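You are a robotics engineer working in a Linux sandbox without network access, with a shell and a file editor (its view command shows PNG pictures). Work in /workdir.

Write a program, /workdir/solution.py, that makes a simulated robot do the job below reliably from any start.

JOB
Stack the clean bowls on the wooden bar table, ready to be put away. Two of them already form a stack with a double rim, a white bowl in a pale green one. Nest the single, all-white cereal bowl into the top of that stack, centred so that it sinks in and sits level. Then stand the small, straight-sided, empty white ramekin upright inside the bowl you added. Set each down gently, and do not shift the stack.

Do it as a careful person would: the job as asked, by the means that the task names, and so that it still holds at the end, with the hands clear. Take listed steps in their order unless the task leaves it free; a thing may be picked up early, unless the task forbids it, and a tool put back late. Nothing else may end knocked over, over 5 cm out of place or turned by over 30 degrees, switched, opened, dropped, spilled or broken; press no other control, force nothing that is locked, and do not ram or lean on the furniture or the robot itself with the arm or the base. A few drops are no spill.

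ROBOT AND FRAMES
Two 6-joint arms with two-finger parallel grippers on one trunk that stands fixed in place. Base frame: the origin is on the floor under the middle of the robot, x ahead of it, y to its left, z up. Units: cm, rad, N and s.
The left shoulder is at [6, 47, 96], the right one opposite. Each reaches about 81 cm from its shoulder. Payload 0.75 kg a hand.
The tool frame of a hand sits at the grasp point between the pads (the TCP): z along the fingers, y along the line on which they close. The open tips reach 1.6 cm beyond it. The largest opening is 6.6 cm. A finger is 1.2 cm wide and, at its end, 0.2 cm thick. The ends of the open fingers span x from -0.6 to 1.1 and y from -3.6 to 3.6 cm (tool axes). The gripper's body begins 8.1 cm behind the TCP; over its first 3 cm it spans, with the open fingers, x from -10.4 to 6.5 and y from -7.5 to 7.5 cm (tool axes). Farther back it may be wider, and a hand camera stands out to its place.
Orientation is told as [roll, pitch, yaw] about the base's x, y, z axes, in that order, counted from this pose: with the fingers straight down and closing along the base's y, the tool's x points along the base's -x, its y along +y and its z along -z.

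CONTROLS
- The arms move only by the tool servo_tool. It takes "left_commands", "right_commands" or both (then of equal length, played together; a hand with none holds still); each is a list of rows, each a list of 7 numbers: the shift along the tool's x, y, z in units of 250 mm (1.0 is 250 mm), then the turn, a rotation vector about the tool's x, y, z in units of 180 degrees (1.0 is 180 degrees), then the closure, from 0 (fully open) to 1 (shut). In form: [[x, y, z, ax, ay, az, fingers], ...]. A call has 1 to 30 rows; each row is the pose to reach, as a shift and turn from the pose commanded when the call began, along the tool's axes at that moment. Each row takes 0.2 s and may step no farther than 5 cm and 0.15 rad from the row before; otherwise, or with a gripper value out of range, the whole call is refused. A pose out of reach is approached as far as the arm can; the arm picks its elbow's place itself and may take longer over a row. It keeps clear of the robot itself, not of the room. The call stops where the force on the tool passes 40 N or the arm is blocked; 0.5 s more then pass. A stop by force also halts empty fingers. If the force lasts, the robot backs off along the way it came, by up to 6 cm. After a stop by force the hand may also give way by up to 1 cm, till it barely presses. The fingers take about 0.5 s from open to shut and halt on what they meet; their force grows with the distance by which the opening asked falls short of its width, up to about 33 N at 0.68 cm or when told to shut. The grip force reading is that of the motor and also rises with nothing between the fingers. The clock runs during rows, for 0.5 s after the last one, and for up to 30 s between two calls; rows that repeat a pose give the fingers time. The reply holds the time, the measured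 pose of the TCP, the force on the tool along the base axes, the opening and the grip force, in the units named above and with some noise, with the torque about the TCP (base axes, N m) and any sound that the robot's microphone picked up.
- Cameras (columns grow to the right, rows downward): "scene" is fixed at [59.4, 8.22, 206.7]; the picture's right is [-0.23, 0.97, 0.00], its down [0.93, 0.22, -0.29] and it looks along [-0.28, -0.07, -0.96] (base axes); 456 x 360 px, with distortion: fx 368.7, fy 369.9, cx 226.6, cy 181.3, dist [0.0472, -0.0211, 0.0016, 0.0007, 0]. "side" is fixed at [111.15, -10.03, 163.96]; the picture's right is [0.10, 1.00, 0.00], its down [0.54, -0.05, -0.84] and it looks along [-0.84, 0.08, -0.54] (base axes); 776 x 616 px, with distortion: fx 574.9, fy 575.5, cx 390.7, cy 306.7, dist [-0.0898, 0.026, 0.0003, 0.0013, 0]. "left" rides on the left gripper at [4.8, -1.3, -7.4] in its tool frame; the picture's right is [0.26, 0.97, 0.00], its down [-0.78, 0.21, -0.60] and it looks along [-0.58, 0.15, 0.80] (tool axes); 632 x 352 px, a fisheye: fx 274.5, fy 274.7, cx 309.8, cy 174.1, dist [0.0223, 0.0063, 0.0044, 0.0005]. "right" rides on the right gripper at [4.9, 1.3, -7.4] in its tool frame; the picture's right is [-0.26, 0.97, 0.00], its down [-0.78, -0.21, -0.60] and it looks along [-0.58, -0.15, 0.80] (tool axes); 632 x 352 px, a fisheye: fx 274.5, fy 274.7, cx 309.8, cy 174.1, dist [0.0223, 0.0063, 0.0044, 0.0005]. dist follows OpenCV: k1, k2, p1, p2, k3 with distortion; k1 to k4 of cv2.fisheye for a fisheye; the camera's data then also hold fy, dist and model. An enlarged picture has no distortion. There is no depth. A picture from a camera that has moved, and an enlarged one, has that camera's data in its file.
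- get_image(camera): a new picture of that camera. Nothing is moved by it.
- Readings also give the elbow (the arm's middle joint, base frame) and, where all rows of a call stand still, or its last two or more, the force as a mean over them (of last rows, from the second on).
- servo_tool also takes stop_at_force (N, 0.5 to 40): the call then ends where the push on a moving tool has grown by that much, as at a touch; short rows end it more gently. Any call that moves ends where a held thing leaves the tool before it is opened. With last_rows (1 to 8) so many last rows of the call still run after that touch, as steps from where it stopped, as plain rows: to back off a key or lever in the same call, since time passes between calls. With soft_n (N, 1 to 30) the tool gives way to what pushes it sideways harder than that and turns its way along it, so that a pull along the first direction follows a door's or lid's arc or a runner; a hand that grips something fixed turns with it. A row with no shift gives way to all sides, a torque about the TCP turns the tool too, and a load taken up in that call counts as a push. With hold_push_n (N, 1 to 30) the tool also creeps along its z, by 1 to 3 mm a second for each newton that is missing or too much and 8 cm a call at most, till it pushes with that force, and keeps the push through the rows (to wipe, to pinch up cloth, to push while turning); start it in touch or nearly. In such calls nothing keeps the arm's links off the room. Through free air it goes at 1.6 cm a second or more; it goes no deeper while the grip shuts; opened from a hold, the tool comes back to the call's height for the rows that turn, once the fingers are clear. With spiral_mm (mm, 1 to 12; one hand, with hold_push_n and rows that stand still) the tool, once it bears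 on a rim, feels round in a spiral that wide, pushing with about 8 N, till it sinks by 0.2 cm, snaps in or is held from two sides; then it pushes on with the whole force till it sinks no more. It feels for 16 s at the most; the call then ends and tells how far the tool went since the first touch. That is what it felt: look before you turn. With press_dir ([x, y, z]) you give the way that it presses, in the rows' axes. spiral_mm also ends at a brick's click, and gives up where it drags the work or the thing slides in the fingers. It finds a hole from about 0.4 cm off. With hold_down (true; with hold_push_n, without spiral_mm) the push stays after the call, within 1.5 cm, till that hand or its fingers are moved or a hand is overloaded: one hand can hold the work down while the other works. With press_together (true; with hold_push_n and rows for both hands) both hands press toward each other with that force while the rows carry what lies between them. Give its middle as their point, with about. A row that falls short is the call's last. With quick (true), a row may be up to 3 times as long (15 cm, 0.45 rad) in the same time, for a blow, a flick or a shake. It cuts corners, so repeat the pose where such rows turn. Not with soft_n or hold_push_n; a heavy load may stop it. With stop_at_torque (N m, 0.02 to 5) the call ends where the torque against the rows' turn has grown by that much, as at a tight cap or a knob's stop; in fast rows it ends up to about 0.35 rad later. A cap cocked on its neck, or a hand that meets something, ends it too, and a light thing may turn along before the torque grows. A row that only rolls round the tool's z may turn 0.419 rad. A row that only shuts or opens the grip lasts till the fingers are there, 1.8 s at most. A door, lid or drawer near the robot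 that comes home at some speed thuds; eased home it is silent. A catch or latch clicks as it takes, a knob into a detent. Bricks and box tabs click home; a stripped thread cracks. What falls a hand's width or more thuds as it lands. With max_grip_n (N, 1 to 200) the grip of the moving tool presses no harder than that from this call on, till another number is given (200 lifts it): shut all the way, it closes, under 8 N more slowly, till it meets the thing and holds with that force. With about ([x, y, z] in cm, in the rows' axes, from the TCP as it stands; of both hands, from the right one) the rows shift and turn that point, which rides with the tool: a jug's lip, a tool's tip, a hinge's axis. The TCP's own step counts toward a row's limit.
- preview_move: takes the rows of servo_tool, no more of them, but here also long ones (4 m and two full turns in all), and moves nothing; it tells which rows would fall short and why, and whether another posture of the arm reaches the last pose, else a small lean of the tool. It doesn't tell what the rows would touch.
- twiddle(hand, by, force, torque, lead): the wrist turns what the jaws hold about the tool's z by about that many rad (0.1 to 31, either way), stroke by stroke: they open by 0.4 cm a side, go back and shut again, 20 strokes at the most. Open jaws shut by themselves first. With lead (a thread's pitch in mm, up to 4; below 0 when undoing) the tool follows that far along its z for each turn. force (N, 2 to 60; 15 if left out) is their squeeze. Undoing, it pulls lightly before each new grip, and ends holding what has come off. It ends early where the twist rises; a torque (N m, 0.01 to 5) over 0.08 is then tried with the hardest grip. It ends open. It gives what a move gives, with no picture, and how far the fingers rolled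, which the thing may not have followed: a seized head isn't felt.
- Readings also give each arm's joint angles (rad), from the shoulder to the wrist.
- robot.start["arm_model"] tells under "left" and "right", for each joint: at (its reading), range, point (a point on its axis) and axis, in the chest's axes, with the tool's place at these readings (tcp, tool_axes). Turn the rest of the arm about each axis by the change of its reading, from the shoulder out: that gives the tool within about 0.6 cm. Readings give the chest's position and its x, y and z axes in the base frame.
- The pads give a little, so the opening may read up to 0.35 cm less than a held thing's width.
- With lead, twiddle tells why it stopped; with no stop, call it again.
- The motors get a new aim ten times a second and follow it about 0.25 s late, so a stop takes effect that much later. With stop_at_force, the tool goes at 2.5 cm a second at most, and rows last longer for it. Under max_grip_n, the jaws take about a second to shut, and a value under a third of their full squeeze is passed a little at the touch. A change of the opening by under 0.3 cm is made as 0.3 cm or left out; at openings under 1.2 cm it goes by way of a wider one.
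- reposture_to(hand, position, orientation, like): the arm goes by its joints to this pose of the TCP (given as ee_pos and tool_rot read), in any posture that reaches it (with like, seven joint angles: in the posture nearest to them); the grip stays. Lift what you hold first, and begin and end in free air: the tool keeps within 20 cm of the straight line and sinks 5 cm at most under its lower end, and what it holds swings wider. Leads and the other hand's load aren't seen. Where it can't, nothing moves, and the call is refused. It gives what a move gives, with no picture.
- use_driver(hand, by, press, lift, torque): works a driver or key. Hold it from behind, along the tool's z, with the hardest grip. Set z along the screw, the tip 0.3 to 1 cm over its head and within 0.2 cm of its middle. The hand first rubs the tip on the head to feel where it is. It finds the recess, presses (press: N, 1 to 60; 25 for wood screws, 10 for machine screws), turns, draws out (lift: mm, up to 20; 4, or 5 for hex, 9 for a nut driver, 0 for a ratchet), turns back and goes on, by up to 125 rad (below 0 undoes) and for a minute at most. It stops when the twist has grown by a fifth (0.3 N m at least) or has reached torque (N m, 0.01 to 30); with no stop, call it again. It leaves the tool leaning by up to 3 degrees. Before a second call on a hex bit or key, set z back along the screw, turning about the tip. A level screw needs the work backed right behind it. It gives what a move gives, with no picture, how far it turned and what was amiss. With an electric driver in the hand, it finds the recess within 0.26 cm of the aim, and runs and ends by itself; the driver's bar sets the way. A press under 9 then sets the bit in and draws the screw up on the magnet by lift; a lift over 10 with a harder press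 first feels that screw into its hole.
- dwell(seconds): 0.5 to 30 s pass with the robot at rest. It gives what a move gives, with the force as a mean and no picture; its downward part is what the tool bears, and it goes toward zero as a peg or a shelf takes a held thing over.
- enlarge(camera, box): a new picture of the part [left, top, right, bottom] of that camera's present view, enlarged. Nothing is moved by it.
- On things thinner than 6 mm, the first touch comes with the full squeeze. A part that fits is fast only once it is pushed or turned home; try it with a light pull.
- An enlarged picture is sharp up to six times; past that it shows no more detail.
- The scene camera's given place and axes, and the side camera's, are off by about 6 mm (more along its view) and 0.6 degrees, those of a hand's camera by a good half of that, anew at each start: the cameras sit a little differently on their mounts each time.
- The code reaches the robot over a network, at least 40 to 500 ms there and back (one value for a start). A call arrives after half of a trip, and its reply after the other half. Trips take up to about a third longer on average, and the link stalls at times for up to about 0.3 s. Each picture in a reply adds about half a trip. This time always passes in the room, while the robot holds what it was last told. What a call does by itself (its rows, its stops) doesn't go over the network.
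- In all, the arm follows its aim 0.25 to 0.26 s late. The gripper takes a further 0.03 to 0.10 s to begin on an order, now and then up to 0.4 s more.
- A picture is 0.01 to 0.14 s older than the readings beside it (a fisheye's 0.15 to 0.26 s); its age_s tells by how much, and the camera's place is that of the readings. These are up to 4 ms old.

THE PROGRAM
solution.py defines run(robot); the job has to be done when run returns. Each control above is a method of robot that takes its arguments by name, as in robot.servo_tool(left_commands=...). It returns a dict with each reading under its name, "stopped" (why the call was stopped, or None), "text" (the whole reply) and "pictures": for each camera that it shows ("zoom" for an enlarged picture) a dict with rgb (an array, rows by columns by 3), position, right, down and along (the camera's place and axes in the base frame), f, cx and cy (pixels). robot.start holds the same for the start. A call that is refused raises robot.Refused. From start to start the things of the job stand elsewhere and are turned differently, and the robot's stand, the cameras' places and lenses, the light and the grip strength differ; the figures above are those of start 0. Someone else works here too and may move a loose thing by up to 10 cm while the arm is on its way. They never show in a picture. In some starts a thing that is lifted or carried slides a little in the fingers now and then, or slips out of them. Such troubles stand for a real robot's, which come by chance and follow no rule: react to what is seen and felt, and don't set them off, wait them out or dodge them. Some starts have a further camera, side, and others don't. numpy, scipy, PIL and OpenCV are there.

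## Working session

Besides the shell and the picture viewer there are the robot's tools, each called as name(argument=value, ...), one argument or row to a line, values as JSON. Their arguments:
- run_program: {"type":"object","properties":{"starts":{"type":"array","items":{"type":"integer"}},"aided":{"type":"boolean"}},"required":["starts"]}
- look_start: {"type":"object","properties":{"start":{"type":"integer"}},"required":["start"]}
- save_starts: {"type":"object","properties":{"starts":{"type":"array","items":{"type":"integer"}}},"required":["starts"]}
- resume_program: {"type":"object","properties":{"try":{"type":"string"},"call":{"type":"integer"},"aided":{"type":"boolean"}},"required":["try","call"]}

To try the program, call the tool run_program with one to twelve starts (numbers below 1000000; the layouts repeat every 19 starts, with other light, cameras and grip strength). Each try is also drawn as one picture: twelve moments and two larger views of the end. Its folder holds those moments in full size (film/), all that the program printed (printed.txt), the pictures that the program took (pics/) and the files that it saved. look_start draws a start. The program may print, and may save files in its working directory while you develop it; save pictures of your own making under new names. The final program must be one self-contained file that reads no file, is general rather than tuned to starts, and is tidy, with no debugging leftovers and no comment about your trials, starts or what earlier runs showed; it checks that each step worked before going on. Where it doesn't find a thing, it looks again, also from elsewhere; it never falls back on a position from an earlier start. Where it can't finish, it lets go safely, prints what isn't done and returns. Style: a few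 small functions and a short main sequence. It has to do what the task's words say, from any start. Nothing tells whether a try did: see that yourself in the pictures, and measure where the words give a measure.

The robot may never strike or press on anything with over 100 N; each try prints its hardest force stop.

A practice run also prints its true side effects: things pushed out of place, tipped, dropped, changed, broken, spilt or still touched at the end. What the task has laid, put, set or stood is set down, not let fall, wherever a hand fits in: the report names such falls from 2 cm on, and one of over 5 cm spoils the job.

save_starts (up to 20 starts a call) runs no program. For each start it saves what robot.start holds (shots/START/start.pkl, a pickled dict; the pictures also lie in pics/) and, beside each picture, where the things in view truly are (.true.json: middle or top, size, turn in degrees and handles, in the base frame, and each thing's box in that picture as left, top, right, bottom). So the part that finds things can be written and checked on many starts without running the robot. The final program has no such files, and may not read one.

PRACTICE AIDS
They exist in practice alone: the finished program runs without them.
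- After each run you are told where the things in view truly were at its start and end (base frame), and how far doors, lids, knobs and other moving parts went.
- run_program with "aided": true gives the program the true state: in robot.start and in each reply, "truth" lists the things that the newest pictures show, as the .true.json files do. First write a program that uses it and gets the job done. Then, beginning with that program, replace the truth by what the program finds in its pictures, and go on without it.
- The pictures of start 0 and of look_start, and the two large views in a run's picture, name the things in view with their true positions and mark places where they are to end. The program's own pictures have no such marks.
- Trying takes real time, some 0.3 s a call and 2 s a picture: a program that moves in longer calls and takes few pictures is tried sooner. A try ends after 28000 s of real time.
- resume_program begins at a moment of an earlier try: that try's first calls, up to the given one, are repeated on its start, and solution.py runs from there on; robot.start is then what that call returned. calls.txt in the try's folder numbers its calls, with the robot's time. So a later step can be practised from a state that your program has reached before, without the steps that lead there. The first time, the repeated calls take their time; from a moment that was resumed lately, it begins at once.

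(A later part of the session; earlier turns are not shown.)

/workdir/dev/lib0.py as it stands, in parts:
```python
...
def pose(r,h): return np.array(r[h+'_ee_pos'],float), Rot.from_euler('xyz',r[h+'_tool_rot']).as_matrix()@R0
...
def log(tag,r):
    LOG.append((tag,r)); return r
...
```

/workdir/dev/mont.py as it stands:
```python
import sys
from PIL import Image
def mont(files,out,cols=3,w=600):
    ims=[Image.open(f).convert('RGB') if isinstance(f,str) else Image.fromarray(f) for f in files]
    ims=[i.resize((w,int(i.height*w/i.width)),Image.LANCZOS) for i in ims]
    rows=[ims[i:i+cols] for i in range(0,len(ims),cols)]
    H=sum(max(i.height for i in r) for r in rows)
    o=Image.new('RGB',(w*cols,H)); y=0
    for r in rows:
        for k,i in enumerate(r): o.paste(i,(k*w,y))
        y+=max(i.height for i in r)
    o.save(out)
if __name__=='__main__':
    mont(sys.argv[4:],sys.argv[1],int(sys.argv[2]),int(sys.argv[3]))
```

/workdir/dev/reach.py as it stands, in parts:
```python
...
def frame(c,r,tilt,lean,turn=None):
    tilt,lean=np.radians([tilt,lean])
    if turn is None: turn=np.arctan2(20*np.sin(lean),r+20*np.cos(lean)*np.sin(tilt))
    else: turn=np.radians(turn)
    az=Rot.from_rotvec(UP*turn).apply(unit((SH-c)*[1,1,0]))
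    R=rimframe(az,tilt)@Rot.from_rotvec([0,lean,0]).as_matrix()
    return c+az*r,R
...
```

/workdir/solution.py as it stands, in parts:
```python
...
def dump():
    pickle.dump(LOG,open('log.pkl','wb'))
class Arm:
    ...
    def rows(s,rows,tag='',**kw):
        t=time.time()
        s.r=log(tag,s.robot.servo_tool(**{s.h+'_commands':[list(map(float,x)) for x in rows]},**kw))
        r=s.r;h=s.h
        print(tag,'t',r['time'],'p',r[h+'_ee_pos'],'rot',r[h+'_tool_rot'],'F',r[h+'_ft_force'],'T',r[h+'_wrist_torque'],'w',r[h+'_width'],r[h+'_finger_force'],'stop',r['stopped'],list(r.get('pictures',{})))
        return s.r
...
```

View /workdir/m1.png

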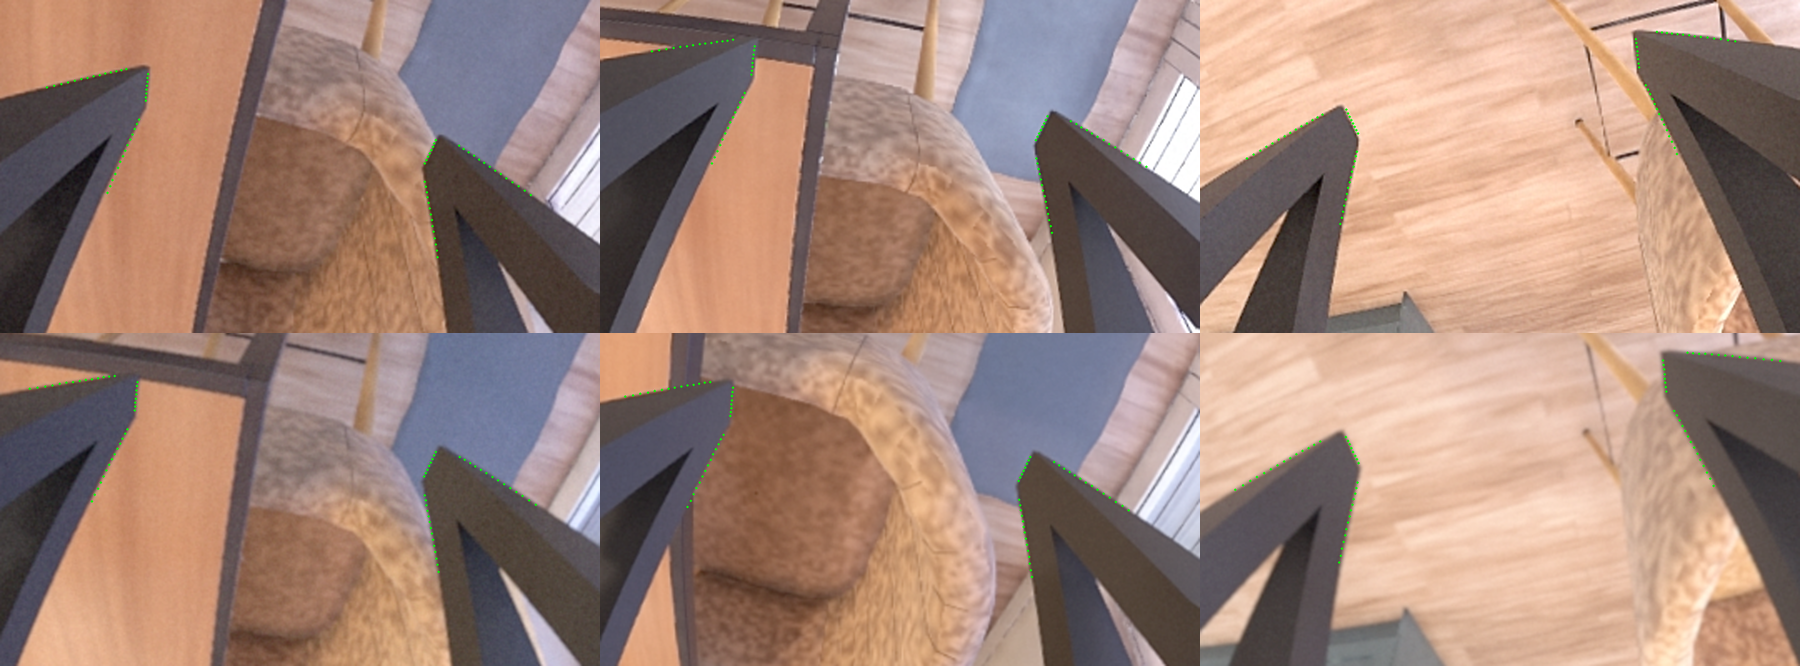

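```bash
cd /workdir/dev; cat > vision.py <<'EOF'
"""Nest the single cereal bowl in the stack of two, then stand the ramekin inside it.

Every vessel is located by fitting a circle of known size to its rim. The left hand works and
steers its grasps by its own camera; the right hand's camera and the fixed ones guide the
setting down. Lengths are in cm, angles in rad, places in the base frame.
"""
from collections import namedtuple

import cv2
import numpy as np
from scipy.optimize import least_squares
from scipy.spatial.transform import Rotation

UP = np.array([0.0, 0.0, 1.0])
TABLE = 100.0

# edges: radii of the rim's edges, negative where the brighter side is the outer one.
Vessel = namedtuple("Vessel", "name edges height")
BOWL = Vessel("bowl", (7.35,), 6.2)
STACK = Vessel("stack", (7.35, 6.98), 7.1)
RAMEKIN = Vessel("ramekin", (4.29, -3.87), 4.25)
Rim = namedtuple("Rim", "centre normal")

# Corners of an open finger's outline in the tool frame, as the hand's camera sees it.
FINGER = np.array([[-0.73, 3.36, -1.4], [-0.18, 3.36, 1.6], [0.8, 3.36, 1.6],
                   [0.8, 3.56, 1.6], [1.46, 4.67, -1.4]])


# ---------------------------------------------------------------- geometry

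def unit(v):
    return v / np.linalg.norm(v, axis=-1, keepdims=True)


def turn(rotvec):
    return Rotation.from_rotvec(rotvec).as_matrix()


def turn_between(a, b):
    """The smallest rotation that takes direction a to direction b."""
    return Rotation.align_vectors([b], [a])[0].as_matrix()


def tilt(rim):
    return np.arccos(np.clip(rim.normal[2], -1, 1))


def gap(a, b):
    """Distance between two places, seen from above."""
    return np.linalg.norm((a - b)[:2])


# ---------------------------------------------------------------- seeing

class View:
    """A picture with its camera. An outline is an array of short strokes (pairs of points)
    that run with the brighter side on their left."""

    def __init__(self, picture):
        self.lens = picture
        self.position = np.array(picture["position"], float)
        self.axes = np.array([picture[k] for k in ("right", "down", "along")], float)
        self.grey = picture["rgb"].astype(np.float32) @ np.float32([0.25, 0.25, 0.5])

    def pixels(self, points):
        x, y, z = np.moveaxis((points - self.position) @ self.axes.T, -1, 0)
        k, r = self.lens.get("dist"), np.hypot(x, y) + 1e-9
        if self.lens.get("model") == "fisheye":
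            angle = np.arctan2(r, z)
            stretch = angle * np.polyval([*k[::-1], 1], angle ** 2) / r
            x, y = x * stretch, y * stretch
        else:
            x, y = x / np.maximum(z, 1), y / np.maximum(z, 1)
            if k is not None:
                r2 = np.minimum(x * x + y * y, 1.5)
                stretch = 1 + k[0] * r2 + k[1] * r2 ** 2 + 2 * (k[2] * y + k[3] * x)
                x, y = x * stretch + k[3] * r2, y * stretch + k[2] * r2
        f = self.lens["f"]
        return np.stack([f * x + self.lens["cx"], self.lens.get("fy", f) * y + self.lens["cy"]], -1)

    def scale(self, point):
        """Pixels per cm at that point."""
        return self.lens["f"] / np.linalg.norm(point - self.position)

    def trace(self, outline):
        """The pixels of the strokes, and at each the direction toward the brighter side."""
        ends = self.pixels(outline)
        along = unit(ends[..., 1, :] - ends[..., 0, :] + 1e-9)
        return ends[..., 0, :], along[..., ::-1] * [1, -1]

    def contrast(self, pixels, bright, blur):
        """The step in brightness at these pixels, toward bright and across it."""
        soft = cv2.GaussianBlur(self.grey, (0, 0), blur)
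        slope = np.dstack(np.gradient(soft)[::-1]) * 2.5 * blur
        step = cv2.remap(slope, pixels.astype(np.float32), None, cv2.INTER_CUBIC)
        return (step * bright).sum(-1), (step[..., ::-1] * bright * [1, -1]).sum(-1)

    def match(self, outlines, blur, faint=10):
        """How well each outline lies on edges, from 0 to 1."""
        step, across = self.contrast(*self.trace(outlines), max(blur, 0.8))
        return (np.maximum(step - abs(across), 0) / (np.hypot(step, across) + faint)).mean(-1)

    def edges(self, outline, reach):
        """The edge beside each stroke: its pixel, its direction and whether there is one."""
        pixels, bright = self.trace(outline)
        line = pixels[:, None] + np.linspace(-reach, reach, 41)[:, None] * bright[:, None]
        step, across = self.contrast(line, bright[:, None], 1.0)
        peak = np.arange(len(line)), step.argmax(1)
        there = (peak[1] % 40 > 0) & (step[peak] > 4) & (step[peak] > 2 * abs(across[peak]))
        return line[peak], bright, there


def fit_outline(views, outline, origin, shift, lean):
    """Move an outline (given from origin) onto the views' edges, by up to about shift along
    each axis and lean about the level ones. Gives the shift, the turn and the share that fits."""
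    limit = np.r_[np.ones(3) * shift, lean, lean] + 1e-6

    def placed(moves, strokes):
        turns = turn(np.c_[moves[:, 3:], np.zeros(len(moves))])
        points = strokes.reshape(-1, 3) @ turns.transpose(0, 2, 1) + origin + moves[:, None, :3]
        return points.reshape(len(moves), -1, 2, 3)

    random = np.random.default_rng(0)
    moves = random.uniform(-limit, limit, (4000, 5))
    blur = np.clip(limit.max() / 6, 0.12, 0.5)
    while blur > 0.03:
        outlines = placed(moves, outline[::3])
        score = np.mean([v.match(outlines, blur * v.scale(origin)) for v in views], 0)
        best = moves[np.argsort(0.01 * ((moves / limit) ** 2).sum(1) - score)[:30]]
        step = np.minimum(limit / 2, blur * np.array([1, 1, 1, 0.12, 0.12]))
        moves = np.vstack([best, best.repeat(40, 0) + random.normal(0, step, (1200, 5))])
        blur *= 0.7

    def misses(move):
        strokes = placed(move[None], outline)[0]
        return np.concatenate([((v.pixels(strokes[:, 0]) - pixel) * bright).sum(1)[there]
                               for v, (pixel, bright, there) in zip(views, found)])

    move = best[0]
    for reach in (3, 2.5, 2, 2):
        found = [v.edges(placed(move[None], outline)[0], reach) for v in views]
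        move = least_squares(lambda m: np.r_[misses(m), m / limit], move, x_scale=limit,
                             loss="cauchy", f_scale=reach / 4).x
    share = (abs(misses(move)) < 1.2).sum() / (len(outline) * len(views))
    return move[:3], turn([*move[3:], 0]), share


def rim_outline(edges, count=120):
    angle = np.linspace(0, 2 * np.pi, count, endpoint=False)[:, None]
    rings = [(abs(r), angle + [0, np.sign(r) * 0.002]) for r in edges]
    return np.vstack([r * np.stack([np.cos(a), np.sin(a), 0 * a], -1) for r, a in rings])


def fit_rim(views, vessel, guess, shift, lean):
    """The vessel's rim near the guess, and the share of it that the views bear out."""
    outline = rim_outline(vessel.edges) @ turn_between(UP, guess.normal).T
    moved, turned, share = fit_outline(views, outline, guess.centre, shift, lean)
    return Rim(guess.centre + moved, turned @ guess.normal), share


def finger_outline():
    strokes = np.array([[a + t * (b - a), a + (t + 0.01) * (b - a)]
                        for a, b in (FINGER[[1, 0]], FINGER[[2, 1]], FINGER[[4, 3]])
                        for t in np.linspace(0.15, 0.85, 21)])
    return np.vstack([strokes, strokes[:, ::-1] * [1, -1, 1]])


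def circles(view, vessel, count):
    """The likeliest places of such a rim on the table before the robot."""
    grid = np.mgrid[18:76:0.5, -40:46:0.5].reshape(2, -1).T
    places = np.c_[grid, np.full(len(grid), TABLE + vessel.height)]
    outlines = places[:, None, None] + rim_outline(vessel.edges[:1], 36)
    score = view.match(outlines, 0.3 * view.scale(places.mean(0)), faint=30)
    best = []
    for _ in range(count):
        best.append(places[score.argmax()])
        score[np.linalg.norm(places - best[-1], axis=1) < vessel.edges[0]] = -1
    return best
EOF
cat > dbg.py <<'EOF'
import pickle, json, time, sys, numpy as np, cv2
np.set_printoptions(precision=2, suppress=True, linewidth=170)
from mont import mont
def draw(view,outline,im=None,col=(0,255,0),r=12):
    im=view.lens['rgb'].copy() if im is None else im
    for u in view.pixels(outline[:,0]):
        if abs(u).max()<5000: cv2.circle(im,(int(u[0]*16),int(u[1]*16)),r,col,-1,cv2.LINE_AA,4)
    return im
def true_start(i):
    T={}
    for c in('scene','side','left','right'):
        try: t=json.load(open(f'/workdir/shots/{i}/pics/000_{c}.true.json'))['things']
        except FileNotFoundError: continue
        for th in t:
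            if th['name']=='pantry bowl': T['stack']=np.array(th['top'])+[0,0,6.6]
            if th['name']=='ramekin': T['ramekin']=np.array(th['centre'])+[0,0,2.15]
        for th in t:
            if th['name']=='cereal bowl' and 'bowl' not in T: T['bowl']=np.array(th['centre'])+[0,0,3.1]
    return T
EOF
cat > t1.py <<'EOF'
from dbg import *
from vision import *
from lib0 import pose
for i in range(19):
    s=pickle.load(open(f'../shots/{i}/start.pkl','rb')); T=true_start(i)
    for c in('scene','side'):
        v=View(s['pictures'][c]); t=time.time()
        b=circles(v,BOWL,4); k=circles(v,RAMEKIN,5)
        def lab(p):
            n=min(T,key=lambda n:gap(T[n],p)); return f'{n[0]}{gap(T[n],p):.1f}' if gap(T[n],p)<4 else '-'
        print(i,c,[lab(p) for p in b],[lab(p) for p in k],round(time.time()-t,1),end=' | ')
    p,R=pose(s,'left'); v=View(s['pictures']['left'])
    m,_,sh=fit_outline([v],finger_outline()@R.T,p,1.2,0)
    print(R.T@m,round(sh,2))
EOF
python3 t1.py
```

```text
0 scene ['b1.1', 's0.7', 'r3.6', '-'] ['r0.7', '-', 's2.2', 'b3.0', '-'] 0.6 | 0 side ['b0.7', 's1.1', '-', '-'] ['r0.7', '-', '-', '-', 'b3.5'] 0.5 | [1.32 1.97 0.12] 0.51
1 scene ['b0.5', 's0.5', '-', '-'] ['r0.5', '-', '-', '-', '-'] 0.8 | 1 side ['b0.5', 's0.5', 'r3.5', '-'] ['r0.5', 'b3.2', 's2.9', '-', '-'] 0.7 | [-0.95  1.44 -0.9 ] 0.36
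2 scene ['b1.8', 's0.5', '-', '-'] ['r2.1', '-', '-', '-', '-'] 0.7 | 2 side ['s0.5', 'b0.7', '-', '-'] ['r0.8', '-', '-', 's2.5', 'b2.7'] 0.7 | [1.31 1.13 0.6 ] 0.37
3 scene ['b1.1', 's1.1', 'r2.4', '-'] ['r0.9', '-', 's2.2', '-', 'b2.2'] 0.7 | 3 side ['b0.7', 's1.0', '-', '-'] ['r0.6', '-', '-', '-', '-'] 0.6 | [-1.81  0.04 -0.98] 0.36
4 scene ['b0.7', 's0.7', 'r3.8', '-'] ['r0.6', '-', '-', 's2.2', '-'] 0.5 | 4 side ['b0.7', 's1.1', 'r3.7', '-'] ['r0.6', '-', '-', 'b3.2', 's2.5'] 0.5 | [1.21 1.74 1.56] 0.48
5 scene ['b2.5', 's2.0', 'r2.5', '-'] ['r2.0', '-', '-', '-', '-'] 0.5 | 5 side ['b0.5', 's0.5', '-', '-'] ['r0.5', '-', 'b3.2', '-', 's2.7'] 0.5 | [0.42 1.54 0.38] 0.3
6 scene ['b1.1', 's0.7', '-', '-'] ['r0.7', 'b3.5', 's3.2', 'b4.0', 'b3.0'] 0.5 | 6 side ['b0.4', 's1.4', '-', '-'] ['r0.3', '-', '-', 'b2.8', '-'] 0.5 | [-1.02 -0.67  0.24] 0.24
7 scene ['b0.7', 's1.0', 'r3.7', '-'] ['r1.1', 'b2.8', 's3.0', '-', '-'] 0.5 | 7 side ['b0.6', 's1.0', '-', '-'] ['r0.7', '-', '-', '-', 'b3.7'] 0.5 | [-1.62 -0.45  1.68] 0.17
8 scene ['b0.5', 's0.5', '-', '-'] ['r0.8', '-', '-', 'b2.2', '-'] 0.5 | 8 side ['b0.5', 's1.1', '-', 'r4.0'] ['r0.3', 'b2.5', 's2.2', '-', '-'] 0.5 | [-0.77  0.74 -1.35] 0.4
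9 scene ['b1.3', 's1.5', '-', '-'] ['r1.4', 'b1.6', 's1.5', '-', '-'] 0.5 | 9 side ['b1.3', 's0.7', 'r3.6', '-'] ['r1.4', '-', '-', '-', '-'] 0.5 | [ 1.65  1.71 -0.48] 0.29
10 scene ['b1.1', 's1.5', 'r3.8', '-'] ['r0.9', 's1.8', '-', '-', 'b3.6'] 0.5 | 10 side ['b0.5', 's0.7', '-', '-'] ['r0.6', '-', '-', '-', '-'] 0.5 | [1.56 1.41 0.71] 0.29
11 scene ['b1.5', 's2.5', '-', '-'] ['r1.0', 's2.8', '-', 'b2.9', '-'] 0.5 | 11 side ['b0.5', 's1.0', '-', '-'] ['r0.6', '-', '-', '-', 'b2.5'] 0.6 | [ 1.5   0.25 -1.42] 0.37
12 scene ['b0.7', 's0.5', 'r2.9', '-'] ['r0.5', 's2.2', 'b2.6', '-', '-'] 0.5 | 12 side ['b0.1', 's0.7', '-', 'r3.8'] ['r0.4', '-', '-', '-', 's2.9'] 0.5 | [1.83 1.82 1.1 ] 0.41
13 scene ['b2.4', 's2.0', '-', '-'] ['r2.4', 'b3.9', '-', 's3.5', '-'] 0.7 | 13 side ['b0.9', 's0.5', '-', '-'] ['r0.7', '-', 's3.4', 'b2.6', 'b3.5'] 0.5 | [ 1.12  1.25 -0.21] 0.38
14 scene ['b1.4', 's1.5', 'r3.9', '-'] ['r1.1', '-', 's1.8', '-', '-'] 0.6 | 14 side ['b0.6', 's0.7', 'r2.5', '-'] ['r0.5', 's2.8', 'b2.8', '-', 's2.5'] 0.5 | [2.   0.89 0.95] 0.36
15 scene ['b0.5', 's0.5', 'r3.3', '-'] ['r0.6', 'b3.2', 's3.4', 'b3.6', 'b3.5'] 0.5 | 15 side ['b1.1', 's1.0', '-', '-'] ['r1.6', 's3.5', '-', 's2.8', '-'] 0.5 | [ 2.   -0.31 -1.43] 0.37
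16 scene ['b2.1', 's0.7', '-', '-'] ['r1.9', '-', '-', '-', '-'] 0.6 | 16 side ['b0.5', 's1.1', '-', '-'] ['r0.5', '-', '-', '-', '-'] 0.5 | [ 1.35  0.97 -0.01] 0.35
17 scene ['b1.3', 's1.1', '-', '-'] ['r1.2', '-', '-', 'b3.7', '-'] 0.5 | 17 side ['b1.4', 's1.0', '-', '-'] ['r1.6', '-', '-', '-', '-'] 0.5 | [ 1.69 -0.52  0.3 ] 0.34
18 scene ['b1.6', 's2.2', 'r2.1', '-'] ['r1.9', '-', '-', 's0.7', 'b3.5'] 0.5 | 18 side ['s1.6', 'b0.5', 'r3.5', '-'] ['r0.5', '-', '-', 's1.8', 'b1.8'] 0.5 | [-1.61  0.44 -0.79] 0.25
```

```bash
cd /workdir/dev; sed -i 's/for a, b in (FINGER\[\[1, 0\]\], FINGER\[\[2, 1\]\], FINGER\[\[4, 3\]\])/for a, b in (FINGER[[0, 1]], FINGER[[1, 2]], FINGER[[3, 4]])/' vision.py
cat > t2.py <<'EOF'
from dbg import *
from vision import *
from lib0 import pose
for i in range(19):
    s=pickle.load(open(f'../shots/{i}/start.pkl','rb'))
    p,R=pose(s,'left'); v=View(s['pictures']['left'])
    m,_,sh=fit_outline([v],finger_outline()@R.T,p,1.2,0)
    print(i,R.T@m,round(sh,2),end=' | ')
print()
L=pickle.load(open('../runs/002_start0/log.pkl','rb'))
C={'bowl':(BOWL,np.array([45,-3,106.2])),'stack':(STACK,np.array([51,17,107.1])),'ram':(RAMEKIN,np.array([33.8,18.4,104.25]))}
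out=[];z=0
for t,r in L:
    if 'left_ee_pos' in r: last=r
    if t=='img':
        v=View(r['pictures']['left']); p,R=pose(last,'left')
        m,_,sh=fit_outline([v],finger_outline()@R.T,p,1.2,0); print('fing',R.T@m,round(sh,2))
        im=v.lens['rgb'].copy()
        for n in (['stack','ram'] if not out else ['bowl']):
            k,c=C[n]; t0=time.time()
            if len(out)==5: c=c+[0,0,8]
            rim,sh=fit_rim([v],k,Rim(c,UP),4,.17); print(' ',n,rim.centre,rim.normal,round(sh,2),round(time.time()-t0,1),'tool',R.T@(rim.centre-p),R.T@rim.normal)
            draw(v,rim.centre+rim_outline(k.edges,60)@turn_between(UP,rim.normal).T,im)
        out.append(im)
    elif t.startswith('zoom') and z<6:
        v=View(r['pictures']['zoom']); k,c=C[['bowl','stack','ram'][z//2]]; z+=1
        for kk in ([k] if k is RAMEKIN else [BOWL,STACK]):
            t0=time.time(); rim,sh=fit_rim([v],kk,Rim(c,UP),2.5,.02); print(t,k.name,'as',kk.name,rim.centre-c,rim.normal,round(sh,2),round(time.time()-t0,1))
mont(out,'../m1.png',3,632)
EOF
python3 t2.py
```

```text
0 [-0.46 -0.11 -0.05] 0.93 | 1 [ 0.22 -0.04 -0.04] 0.71 | 2 [ 0.6  -0.1  -0.88] 0.86 | 3 [ 0.39 -0.1  -0.17] 0.75 | 4 [-0.03  0.06  0.21] 0.79 | 5 [ 0.22 -0.27 -0.57] 0.79 | 6 [0.   0.1  0.72] 0.94 | 7 [ 0.58 -0.34 -0.6 ] 0.63 | 8 [-0.1  -0.18  0.26] 0.83 | 9 [ 0.18 -0.4  -0.16] 0.98 | 10 [-0.57 -0.11  0.18] 0.82 | 11 [-0.84 -0.15  0.63] 0.77 | 12 [ 0.3  -0.74 -0.86] 0.62 | 13 [ 0.08 -0.25 -0.26] 0.62 | 14 [ 0.44 -0.39 -0.33] 0.63 | 15 [-0.33 -0.33 -0.39] 0.62 | 16 [ 0.4  -0.45 -0.2 ] 0.64 | 17 [-0.32  0.07  0.38] 0.83 | 18 [-0.1   0.01  0.29] 0.94 | 
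zoom_scene bowl as bowl [-0.34  0.83 -0.21] [ 0.01 -0.    1.  ] 1.0 0.2
zoom_scene bowl as stack [-0.34  0.83 -0.21] [ 0.01 -0.    1.  ] 0.5 0.4
zoom_side bowl as bowl [ 0.26  0.45 -0.11] [-0.  0.  1.] 0.98 0.2
zoom_side bowl as stack [ 0.27  0.45 -0.1 ] [-0.  0.  1.] 0.52 0.5
zoom_scene stack as bowl [-0.42  0.69 -0.14] [ 0.03 -0.02  1.  ] 1.0 0.3
zoom_scene stack as stack [-0.44  0.71 -0.11] [ 0.01 -0.01  1.  ] 1.0 0.3
zoom_side stack as bowl [-0.37  0.73 -0.64] [-0.01  0.02  1.  ] 0.76 0.2
zoom_side stack as stack [ 0.37  0.3  -0.06] [-0.  0.  1.] 0.82 0.4
zoom_scene ramekin as ramekin [-0.41  0.7  -0.24] [0.01 0.   1.  ] 0.97 0.3
zoom_side ramekin as ramekin [ 0.23  0.47 -0.21] [0. 0. 1.] 1.0 0.4
fing [-0.43 -0.17 -0.07] 0.96
  stack [ 51.6   19.01 105.81] [ 0.   -0.09  1.  ] 0.5 0.4 tool [-9.77 -5.24 21.29] [ 0.05 -0.56 -0.83]
  ram [ 34.7   20.89 103.12] [ 0.01 -0.09  1.  ] 0.98 0.4 tool [ 2.45  6.38 17.82] [ 0.05 -0.56 -0.83]
fing [-0.36 -0.14 -0.05] 0.94
  bowl [ 46.23  -1.55 104.79] [-0.03 -0.1   0.99] 0.7 0.2 tool [-1.64 -4.99 13.85] [ 0.08 -0.54 -0.84]
fing [-0.42 -0.13 -0.01] 0.94
  bowl [ 46.02  -2.07 104.89] [-0.03 -0.1   0.99] 0.65 0.2 tool [-1.71 -5.35  8.66] [ 0.09 -0.55 -0.83]
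fing [-0.42 -0.13 -0.07] 0.95
  bowl [ 45.84  -2.44 104.98] [-0.04 -0.1   0.99] 0.58 0.3 tool [-0.97 -5.62  4.36] [ 0.09 -0.54 -0.84]
fing [-1.15 -1.57 -0.31] 0.21
  bowl [ 47.19  -4.38 105.4 ] [-0.13 -0.07  0.99] 0.32 0.4 tool [-0.78 -7.96  4.92] [ 0.15 -0.46 -0.87]
fing [-1.08 -1.31 -0.87] 0.2
  bowl [ 47.79  -4.27 113.08] [-0.09 -0.06  0.99] 0.32 0.3 tool [-1.39 -8.28  4.99] [ 0.1  -0.48 -0.87]
```

View /workdir/m1.png

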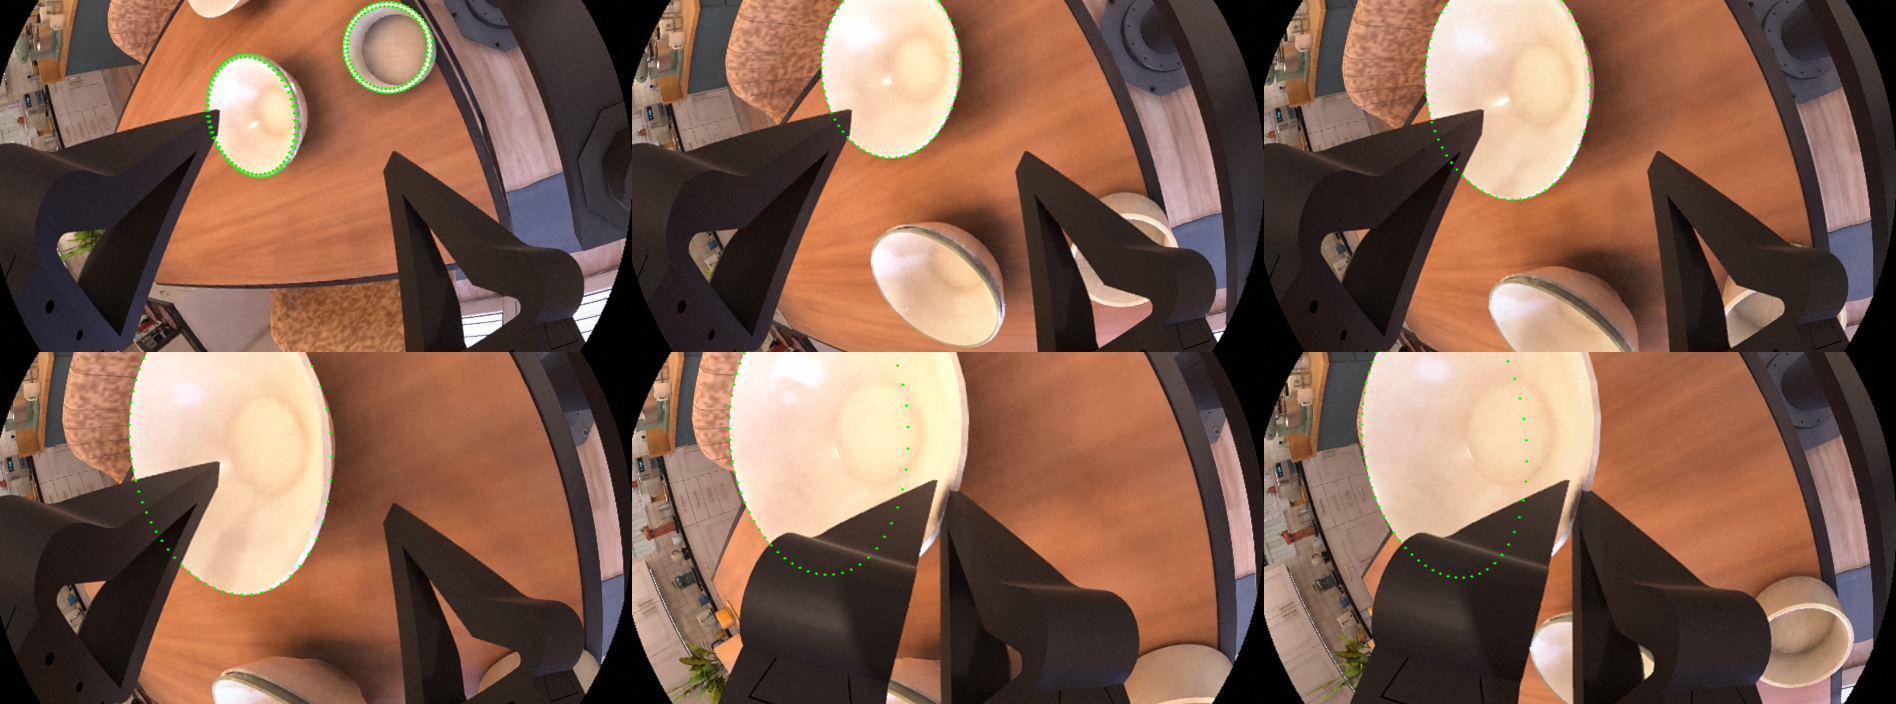

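```bash
cd /workdir/dev; python3 - <<'EOF'
s=open('vision.py').read()
s=s.replace('''        """The pixels of the strokes, and at each the direction toward the brighter side."""
        ends = self.pixels(outline)
        along = unit(ends[..., 1, :] - ends[..., 0, :] + 1e-9)
        return ends[..., 0, :], along[..., ::-1] * [1, -1]
''','''        """The strokes' pixels, their directions toward the brighter side, and their lengths."""
        ends = self.pixels(outline)
        along = ends[..., 1, :] - ends[..., 0, :] + 1e-9
        return ends[..., 0, :], unit(along)[..., ::-1] * [1, -1], np.linalg.norm(along, axis=-1)
''')
s=s.replace('''        step, across = self.contrast(*self.trace(outlines), max(blur, 0.8))
        return (np.maximum(step - abs(across), 0) / (np.hypot(step, across) + faint)).mean(-1)
''','''        pixels, bright, length = self.trace(outlines)
        step, across = self.contrast(pixels, bright, max(blur, 0.8))
        clear = np.maximum(step - abs(across), 0) / (np.hypot(step, across) + faint)
        return np.average(clear, -1, np.sqrt(length))
''')
s=s.replace("pixels, bright = self.trace(outline)","pixels, bright, _ = self.trace(outline)")
s=s.replace("blur = np.clip(limit.max() / 6, 0.12, 0.5)","blur = np.clip(limit.max() / 6, 0.12, 0.8)")
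open('vision.py','w').write(s)
EOF
cat > motion.py <<'EOF'


# ---------------------------------------------------------------- moving

class Trouble(Exception):
    pass


class Arm:
    def __init__(self, robot, side):
        self.robot, self.side = robot, side
        self.shoulder = np.add(robot.start["chest position"], robot.start["arm_model"][side]["point"][1])
        self.closure = 0.0
        self.mount = np.zeros(3)
        self.read(robot.start)

    def read(self, reply):
        self.position = np.array(reply[self.side + "_ee_pos"], float)
        self.axes = Rotation.from_euler("xyz", reply[self.side + "_tool_rot"]).as_matrix() * [-1, 1, -1]
        self.width = reply[self.side + "_width"]

    def play(self, rows):
        reply = self.robot.servo_tool(**{self.side + "_commands": np.array(rows, float).tolist()})
        self.read(reply)
        if reply["stopped"]:
            raise Trouble(reply["stopped"])

    def move(self, position, axes=None, pace=2.5):
        shift = self.axes.T @ (position - self.position)
        spin = Rotation.from_matrix(self.axes.T @ (self.axes if axes is None else axes)).as_rotvec()
        count = int(np.ceil(max(2, np.linalg.norm(shift) / pace, np.linalg.norm(spin) / 0.09)))
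        parts = (1 - np.cos(np.pi * np.r_[1:count + 1, count] / count)) / 2
        done = 0
        for first in range(0, len(parts), 30):
            chunk = parts[first:first + 30]
            local = turn(spin * done).T @ shift
            self.play([[*local * (p - done) / 25, *spin * (p - done) / np.pi, self.closure] for p in chunk])
            done = chunk[-1]

    def jaws(self, *widths):
        closures = np.clip(1 - np.array(widths) / 6.6, 0, 1)
        self.closure = closures[-1]
        self.play([[0] * 6 + [c] for c in closures])

    def view(self):
        view = View(self.robot.get_image(camera=self.side)["pictures"][self.side])
        view.position += self.axes @ self.mount
        return view

    def calibrate(self):
        shift, _, share = fit_outline([self.view()], finger_outline() @ self.axes.T, self.position, 1.3, 0)
        if share > 0.7:
            self.mount -= self.axes.T @ shift
        return share > 0.7


Grip = namedtuple("Grip", "radius slope lean depth")
GRIPS = {BOWL: Grip(7.2, np.radians(25), 0.0, 1.3), RAMEKIN: Grip(4.08, 0.0, np.radians(40), 1.6)}
HAND = 20.0
REACH = 57.0


def grip_pose(arm, vessel, rim, extra=0.0):
    grip = GRIPS[vessel]
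    slope = grip.slope + extra
    aside = 0.9 * np.arctan2(HAND * np.sin(grip.lean), grip.radius + HAND * np.sin(slope))
    out = turn(UP * aside) @ unit((arm.shoulder - rim.centre) * [1, 1, 0])
    lying = turn_between(UP, rim.normal)
    axes = lying @ np.column_stack([np.cross(UP, out), out, -UP]) @ turn([slope, 0, 0]) @ turn([0, grip.lean, 0])
    return rim.centre + lying @ out * grip.radius + axes @ [-0.3, 0, grip.depth - 1.6], axes


def stretch(arm, position, axes):
    return np.linalg.norm(position - HAND * axes[:, 2] - arm.shoulder)


def zoom(robot, camera, view, centre, radius=10.0):
    height, width = view.grey.shape
    middle, half = view.pixels(centre), radius * view.scale(centre)
    box = np.clip([middle - half, middle + half], 0, [width, height]).round().astype(int)
    return View(robot.enlarge(camera=camera, box=box.ravel().tolist())["pictures"]["zoom"])


def survey(robot):
    view = View(robot.get_image(camera="scene")["pictures"]["scene"])
    found = {}
    for place in circles(view, BOWL, 2):
        close = zoom(robot, "scene", view, place)
        rim, share = fit_rim([close], STACK, Rim(place, UP), 2.0, 0.02)
        found[STACK if share > 0.65 else BOWL] = rim
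    place = circles(view, RAMEKIN, 1)[0]
    found[RAMEKIN] = fit_rim([zoom(robot, "scene", view, place, 7)], RAMEKIN, Rim(place, UP), 2.0, 0.02)[0]
    return found


class Watch:
    def __init__(self, robot, vessel, rim):
        self.robot, self.cameras = robot, {}
        for camera in [c for c in robot.start["pictures"] if c != "left"]:
            view = View(robot.get_image(camera=camera)["pictures"][camera])
            seen = rim
            if camera == "right":
                seen, _ = fit_rim([view], vessel, rim, 7, 0.13)
            seen, share = fit_rim([zoom(robot, camera, view, seen.centre)], vessel, seen, 3, 0.06 if camera == "right" else 0.01)
            if share > 0.5:
                level = turn_between(seen.normal, UP)
                offset = rim.centre - level @ seen.centre
                self.cameras[camera] = view, level, offset

    def views(self, centre, radius):
        views = []
        for camera, (whole, level, offset) in self.cameras.items():
            view = zoom(self.robot, camera, whole, level.T @ (centre - offset), radius)
            view.position, view.axes = level @ view.position + offset, view.axes @ level.T
            views.append(view)
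        return views


def post(arm, target):
    out = unit((arm.shoulder - target) * [1, 1, 0])
    side = np.cross(out, UP)
    axes = np.column_stack([out, side, -UP]) @ turn([0, -np.radians(25), 0])
    arm.move(target + 36 * out + 22 * UP, axes, pace=3)


def pick(arm, vessel, rim):
    extra = next((e for e in np.radians(np.arange(0, 25, 2.5)) if stretch(arm, *grip_pose(arm, vessel, rim, e)) < REACH), 0.4) if vessel is BOWL else 0
    position, axes = grip_pose(arm, vessel, rim, extra)
    arm.move(position - 11 * axes[:, 2] + 2 * UP, axes, pace=3)
    arm.calibrate()
    rim, share = fit_rim([arm.view()], vessel, rim, 5, 0.15)
    for back in (3.0, 0, 0, 0, 0):
        position, axes = grip_pose(arm, vessel, rim, extra)
        miss = axes.T @ (position - arm.position)
        print("   miss", miss)
        if np.all(abs(miss) < [0.35, 0.35, 0.12]):
            break
        arm.move(position - back * axes[:, 2], axes, pace=1.5)
        rim, share = fit_rim([arm.view()], vessel, rim, 1.5, 0.06)
        if share < 0.3:
            raise Trouble("lost")
    arm.jaws(3, 2, 1.2, 0, 0)
    arm.move(arm.position + 2.0 * UP, pace=0.6)
    return in_hand(arm, vessel)


def in_hand(arm, vessel):
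    upright = Rim(np.zeros(3), UP)
    position, axes = grip_pose(arm, vessel, upright)
    guess = Rim(arm.position - arm.axes @ axes.T @ position, arm.axes @ axes.T @ UP)
    rim, share = fit_rim([arm.view()], vessel, guess, 1.5, 0.2)
    held = Rim(arm.axes.T @ (rim.centre - arm.position), arm.axes.T @ rim.normal)
    print("   held", held, "nominal", -axes.T @ position, axes.T @ UP, share)
    return held


def carry(arm, vessel, held, watch, target, seat):
    over = target + UP * (vessel.height + 1.8)
    centre = arm.position + arm.axes @ held.centre
    _, axes = grip_pose(arm, vessel, Rim(over, UP))
    axes = turn_between(axes @ held.normal, UP) @ axes
    beside = over + 13 * unit((centre - over) * [1, 1, 0])
    arm.move(beside - axes @ held.centre, axes, pace=1.5)
    rim, share = fit_rim(watch.views(beside, 12), vessel, Rim(beside, UP), 3.5, 0.15)
    for height in [over[2] - target[2]] + seat:
        goal = target + UP * height
        axes = turn_between(rim.normal, UP) @ arm.axes
        arm.move(arm.position + (arm.axes - axes) @ held.centre + goal - rim.centre, axes, pace=1.0)
        rim, share = fit_rim(watch.views(goal, vessel.edges[0] + 3), vessel, Rim(goal, UP), 1.2, 0.06)
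        print("   at", height, rim.centre - goal, rim.normal)
    held = in_hand(arm, vessel)
    arm.jaws(0.3, 0.7, 1.1, 1.5)
    fit_rim(watch.views(goal, vessel.edges[0] + 3), vessel, Rim(goal, UP), 1.2, 0.06)
    arm.move(arm.position - 3 * arm.axes[:, 2] + UP, pace=0.8)
    arm.move(arm.position - 6 * arm.axes[:, 2] + 2 * UP, pace=2)
    arm.jaws(6.6)
    rim, share = fit_rim(watch.views(goal, vessel.edges[0] + 3), vessel, Rim(goal, UP), 1.2, 0.06)
    print("   end", rim.centre - target, rim.normal)
    return rim


def run(robot):
    left, right = Arm(robot, "left"), Arm(robot, "right")
    found = survey(robot)
    stack = found[STACK].centre
    post(right, stack)
    watch = Watch(robot, STACK, Rim(stack, UP))
    held = pick(left, BOWL, found[BOWL])
    bowl = carry(left, BOWL, held, watch, stack, [4.5, 2.8, 2.0, 1.5])
    held = pick(left, RAMEKIN, found[RAMEKIN])
    carry(left, RAMEKIN, held, watch, bowl.centre, [3.0, 1.5, 0.8])
EOF
cat > wrap.py <<'EOF'


# ======== debugging wrapper
import pickle as _pk, traceback as _tb, inspect as _ins
np.set_printoptions(precision=2, suppress=True, linewidth=200)
_LOG = []; _STATE = {'truth': None, 'n': 0}
_NOSIDE = False
class _Proxy:
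    def __init__(s, robot):
        s._r = robot; s.start = dict(robot.start); s.Refused = robot.Refused
        if _NOSIDE: s.start['pictures'] = {k: v for k, v in s.start['pictures'].items() if k != 'side'}
    def __getattr__(s, name):
        f = getattr(s._r, name)
        def call(**kw):
            r = f(**kw); _STATE['n'] += 1
            if r.get('truth'): _STATE['truth'] = r['truth']
            for p in r.get('pictures', {}).values(): p['call'] = _STATE['n']; p['cam'] = kw.get('camera'); p['truth'] = r.get('truth')
            if name == 'servo_tool':
                h = 'left' if 'left_commands' in kw else 'right'; rows = kw[h + '_commands']
                print(f"#{_STATE['n']} t{r['time']} {h[0]} n{len(rows)} d{np.array(rows[-1][:3])*25} p{r[h+'_ee_pos']} F{np.linalg.norm(r[h+'_ft_force']):.0f} w{r[h+'_width']} g{r[h+'_finger_force']}", r['stopped'] or '', *[l for l in r['text'].split('\n') if 'sound' in l or 'hear' in l or 'short' in l])
            _LOG.append(('call', name, kw, {k: v for k, v in r.items() if k != 'pictures'}))
            return r
        return call
def _true(vessel, views):
    for v in views[::-1]:
        for th in v.lens.get('truth') or []:
            if th['name'] == {'bowl': 'cereal bowl', 'stack': 'sage bowl', 'ramekin': 'ramekin'}[vessel.name]: return th
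_fit_rim = fit_rim
def fit_rim(views, vessel, guess, shift, lean):
    rim, share = _fit_rim(views, vessel, guess, shift, lean)
    th = _true(vessel, views); mid = rim.centre - rim.normal * (2.12 if vessel.name == 'ramekin' else 3.1)
    who = _ins.stack()[1].function
    print(f"  fit[{who}] {vessel.name} {[(v.lens.get('cam'), v.lens.get('call')) for v in views]} c{rim.centre} n{rim.normal[:2]} share {share:.2f}",
          f"| true {th['centre']} tilt {th['tilt']} yaw {th['yaw']} err {mid - th['centre']}" if th else '')
    _LOG.append(('fit', who, vessel.name, [({**v.lens, 'rgb': cv2.imencode('.png', v.lens['rgb'])[1]}, v.position.copy(), v.axes.copy()) for v in views], tuple(guess), shift, lean, tuple(rim), share, th))
    return rim, share
_run = run
def run(robot):
    try: _run(_Proxy(robot))
    except Exception: _tb.print_exc(); print(_tb.format_exc())
    finally: _pk.dump(_LOG, open('log.pkl', 'wb'))
EOF
cat vision.py motion.py wrap.py > ../solution.py; cd ..; python3 - <<'EOF'
import sys; sys.path.insert(0,'dev')
import solution as S, numpy as np, pickle
class R: start=pickle.load(open('shots/0/start.pkl','rb'))
a=S.Arm(R,'left'); print(a.shoulder,a.axes)
print(S.grip_pose(a,S.BOWL,S.Rim(np.array([45,-3,106.2]),S.UP),np.radians(5)))
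print(S.grip_pose(a,S.RAMEKIN,S.Rim(np.array([33.8,18.4,104.2]),S.UP)))
a=S.Arm(R,'right'); a.move=lambda p,ax,pace:print(p,ax,S.stretch(a,p,ax),np.linalg.det(ax)); S.post(a,np.array([56,17,107.]))
EOF
```

```text
[ 5.99 47.   96.01] [[-1.    0.   -0.01]
 [ 0.    1.    0.  ]
 [ 0.01  0.   -1.  ]]
(array([ 40.72,   2.98, 106.46]), array([[-0.79, -0.53,  0.31],
       [-0.62,  0.68, -0.39],
       [ 0.  , -0.5 , -0.87]]))
(array([ 29.87,  17.26, 104.01]), array([[ 0.25, -0.94,  0.21],
       [-0.72, -0.33, -0.61],
       [ 0.64,  0.  , -0.77]]))
[ 33.83 -11.37 129.  ] [[-0.56 -0.79  0.26]
 [-0.71  0.62  0.33]
 [-0.42  0.   -0.91]] 62.96714579852085 1.0000000000000002
```

```bash
cd /workdir/dev; sed -i 's/arm.move(target + 36 \* out + 22 \* UP, axes, pace=3)/arm.move(target + (gap(arm.shoulder, target) - 35) * out + 19 * UP, axes, pace=3)/' motion.py; cat vision.py motion.py wrap.py > ../solution.py
```

```text
(no output)
```

run_program(
  starts=[0],
  aided=true,
)

```text
start 0: the program ran to its end; ended at 25 s after 16 calls; force stops 0; side effects: none; picture: runs/003_start0/film.png
truly, at the start (base frame, cm): cereal bowl middle [45.0, -3.0, 103.1], turned 90.0 degrees; pantry bowl top [51.0, 17.0, 100.5], turned 90.0 degrees; ramekin middle [33.8, 18.4, 102.1], turned -4.0 degrees; sage bowl middle [51.0, 17.0, 104.0], turned 90.0 degrees; cereal bowl middle [51.0, 17.0, 103.1], turned 90.0 degrees
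truly, at the end (base frame, cm): cereal bowl middle [52.1, 0.3, 103.1], turned 91.0 degrees; pantry bowl top [51.0, 17.0, 100.5], turned 90.0 degrees; ramekin middle [33.8, 18.4, 102.1], turned -4.0 degrees; sage bowl middle [51.0, 17.0, 104.0], turned 90.0 degrees; cereal bowl middle [51.0, 17.0, 103.1], turned 90.0 degrees
  fit[survey] stack [('scene', 2)] c[ 44.79  -2.09 107.64] n[ 0.13 -0.07] share 0.37 | true [51.0, 17.0, 104.0] tilt 0 yaw 90.0 err [ -6.61 -18.87   0.58]
  fit[survey] stack [('scene', 3)] c[ 50.56  17.71 106.99] n[ 0.01 -0.01] share 1.00 | true [51.0, 17.0, 104.0] tilt 0 yaw 90.0 err [-0.47  0.73 -0.11]
  fit[survey] ramekin [('scene', 4)] c[ 33.39  19.1  104.01] n[0.01 0.  ] share 0.98 | true [33.8, 18.4, 102.1] tilt 0 yaw -4.0 err [-0.44  0.7  -0.21]
#5 t8.6 r n13 d[  4.37  28.83 -10.1 ] p[25.58, -18.21, 125.73] F23 w6.6 g0.0 
  fit[__init__] stack [('scene', 7)] c[ 50.56  17.71 107.  ] n[ 0.01 -0.  ] share 1.00 | true [51.0, 17.0, 104.0] tilt 0 yaw 90.0 err [-0.47  0.72 -0.09]
  fit[__init__] stack [('right', 8)] c[ 50.96  15.74 107.23] n[ 0.07 -0.03] share 0.85 | true [51.0, 17.0, 104.0] tilt 0 yaw 90.0 err [-0.25 -1.16  0.13]
  fit[__init__] stack [('right', 9)] c[ 51.37  16.5  106.94] n[ 0.06 -0.05] share 0.70 | true [51.0, 17.0, 104.0] tilt 0 yaw 90.0 err [ 0.18 -0.35 -0.15]
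  fit[__init__] stack [('side', 11)] c[ 51.36  17.3  107.03] n[-0.  0.] share 0.83 | true [51.0, 17.0, 104.0] tilt 0 yaw 90.0 err [ 0.37  0.29 -0.07]
#12 t19.1 l n15 d[ -8.1  -39.27  -5.11] p[38.48, 7.51, 119.84] F8 w6.6 g0.1 
  fit[pick] bowl [('left', 14)] c[ 45.63  -0.73 103.94] n[ 0.   -0.11] share 0.78 | true [45.0, -3.0, 103.1] tilt 0 yaw 90.0 err [ 0.63  2.62 -2.24]
   miss [ 0.59  3.7  14.95]
#15 t24.0 l n10 d[-0.95  2.74 12.18] p[40.01, 5.97, 106.61] F6 w6.6 g0.0 
  fit[pick] bowl [('left', 16)] c[ 48.43   0.17 104.  ] n[-0.02 -0.12] share 0.07 | true [52.1, 0.3, 103.1] tilt 0 yaw 91.0 err [-3.61  0.24 -2.17]
Traceback (most recent call last):
  File "solution.py", line 410, in run
    try: _run(_Proxy(robot))
         ~~~~^^^^^^^^^^^^^^^
  File "solution.py", line 368, in run
    held = pick(left, BOWL, found[BOWL])
  File "solution.py", line 321, in pick
    raise Trouble("lost")
<run_path>.Trouble: lost
Traceback (most recent call last):
  File "solution.py", line 410, in run
    try: _run(_Proxy(robot))
         ~~~~^^^^^^^^^^^^^^^
  File "solution.py", line 368, in run
    held = pick(left, BOWL, found[BOWL])
  File "solution.py", line 321, in pick
    raise Trouble("lost")
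<run_path>.Trouble: lost
```

```bash
cd /workdir; P=runs/003_start0/pics; ls $P | grep png | tr '\n' ' '; python3 - <<'EOF'
import glob,sys,json
sys.path.insert(0,'dev')
from mont import mont
f=sorted(glob.glob('runs/003_start0/pics/*.png'))[4:]
r=[i for i,x in enumerate(f) if 'right' in x][0]
print(open(f[r+1][:-3]+'json').read(), open(f[r][:-3]+'json').read())
mont([f[r],f[r+1],f[-2],f[-1]],'m1.png',2,632)
EOF
```

```text
000_left.png 000_right.png 000_scene.png 000_side.png 001_scene.png 002_zoom.png 003_zoom.png 004_zoom.png 007_scene.png 008_zoom.png 009_right.png 010_zoom.png 011_side.png 012_zoom.png 015_left.png 017_left.png 019_left.png {"position": [20.28, -23.53, 130.59], "right": [-0.6629, 0.7421, 0.0992], "down": [0.4228, 0.2616, 0.8676], "along": [0.6179, 0.6171, -0.4872], "f": 1663.9, "cx": 106.8, "cy": 219.8, "age_s": 0.235} {"position": [20.28, -23.54, 130.57], "right": [-0.6627, 0.7423, 0.0991], "down": [0.4233, 0.262, 0.8672], "along": [0.6178, 0.6167, -0.4879], "f": 274.5, "cx": 309.8, "cy": 174.1, "fy": 274.7, "dist": [0.0223, 0.0063, 0.0044, 0.0005], "model": "fisheye", "age_s": 0.251}
```

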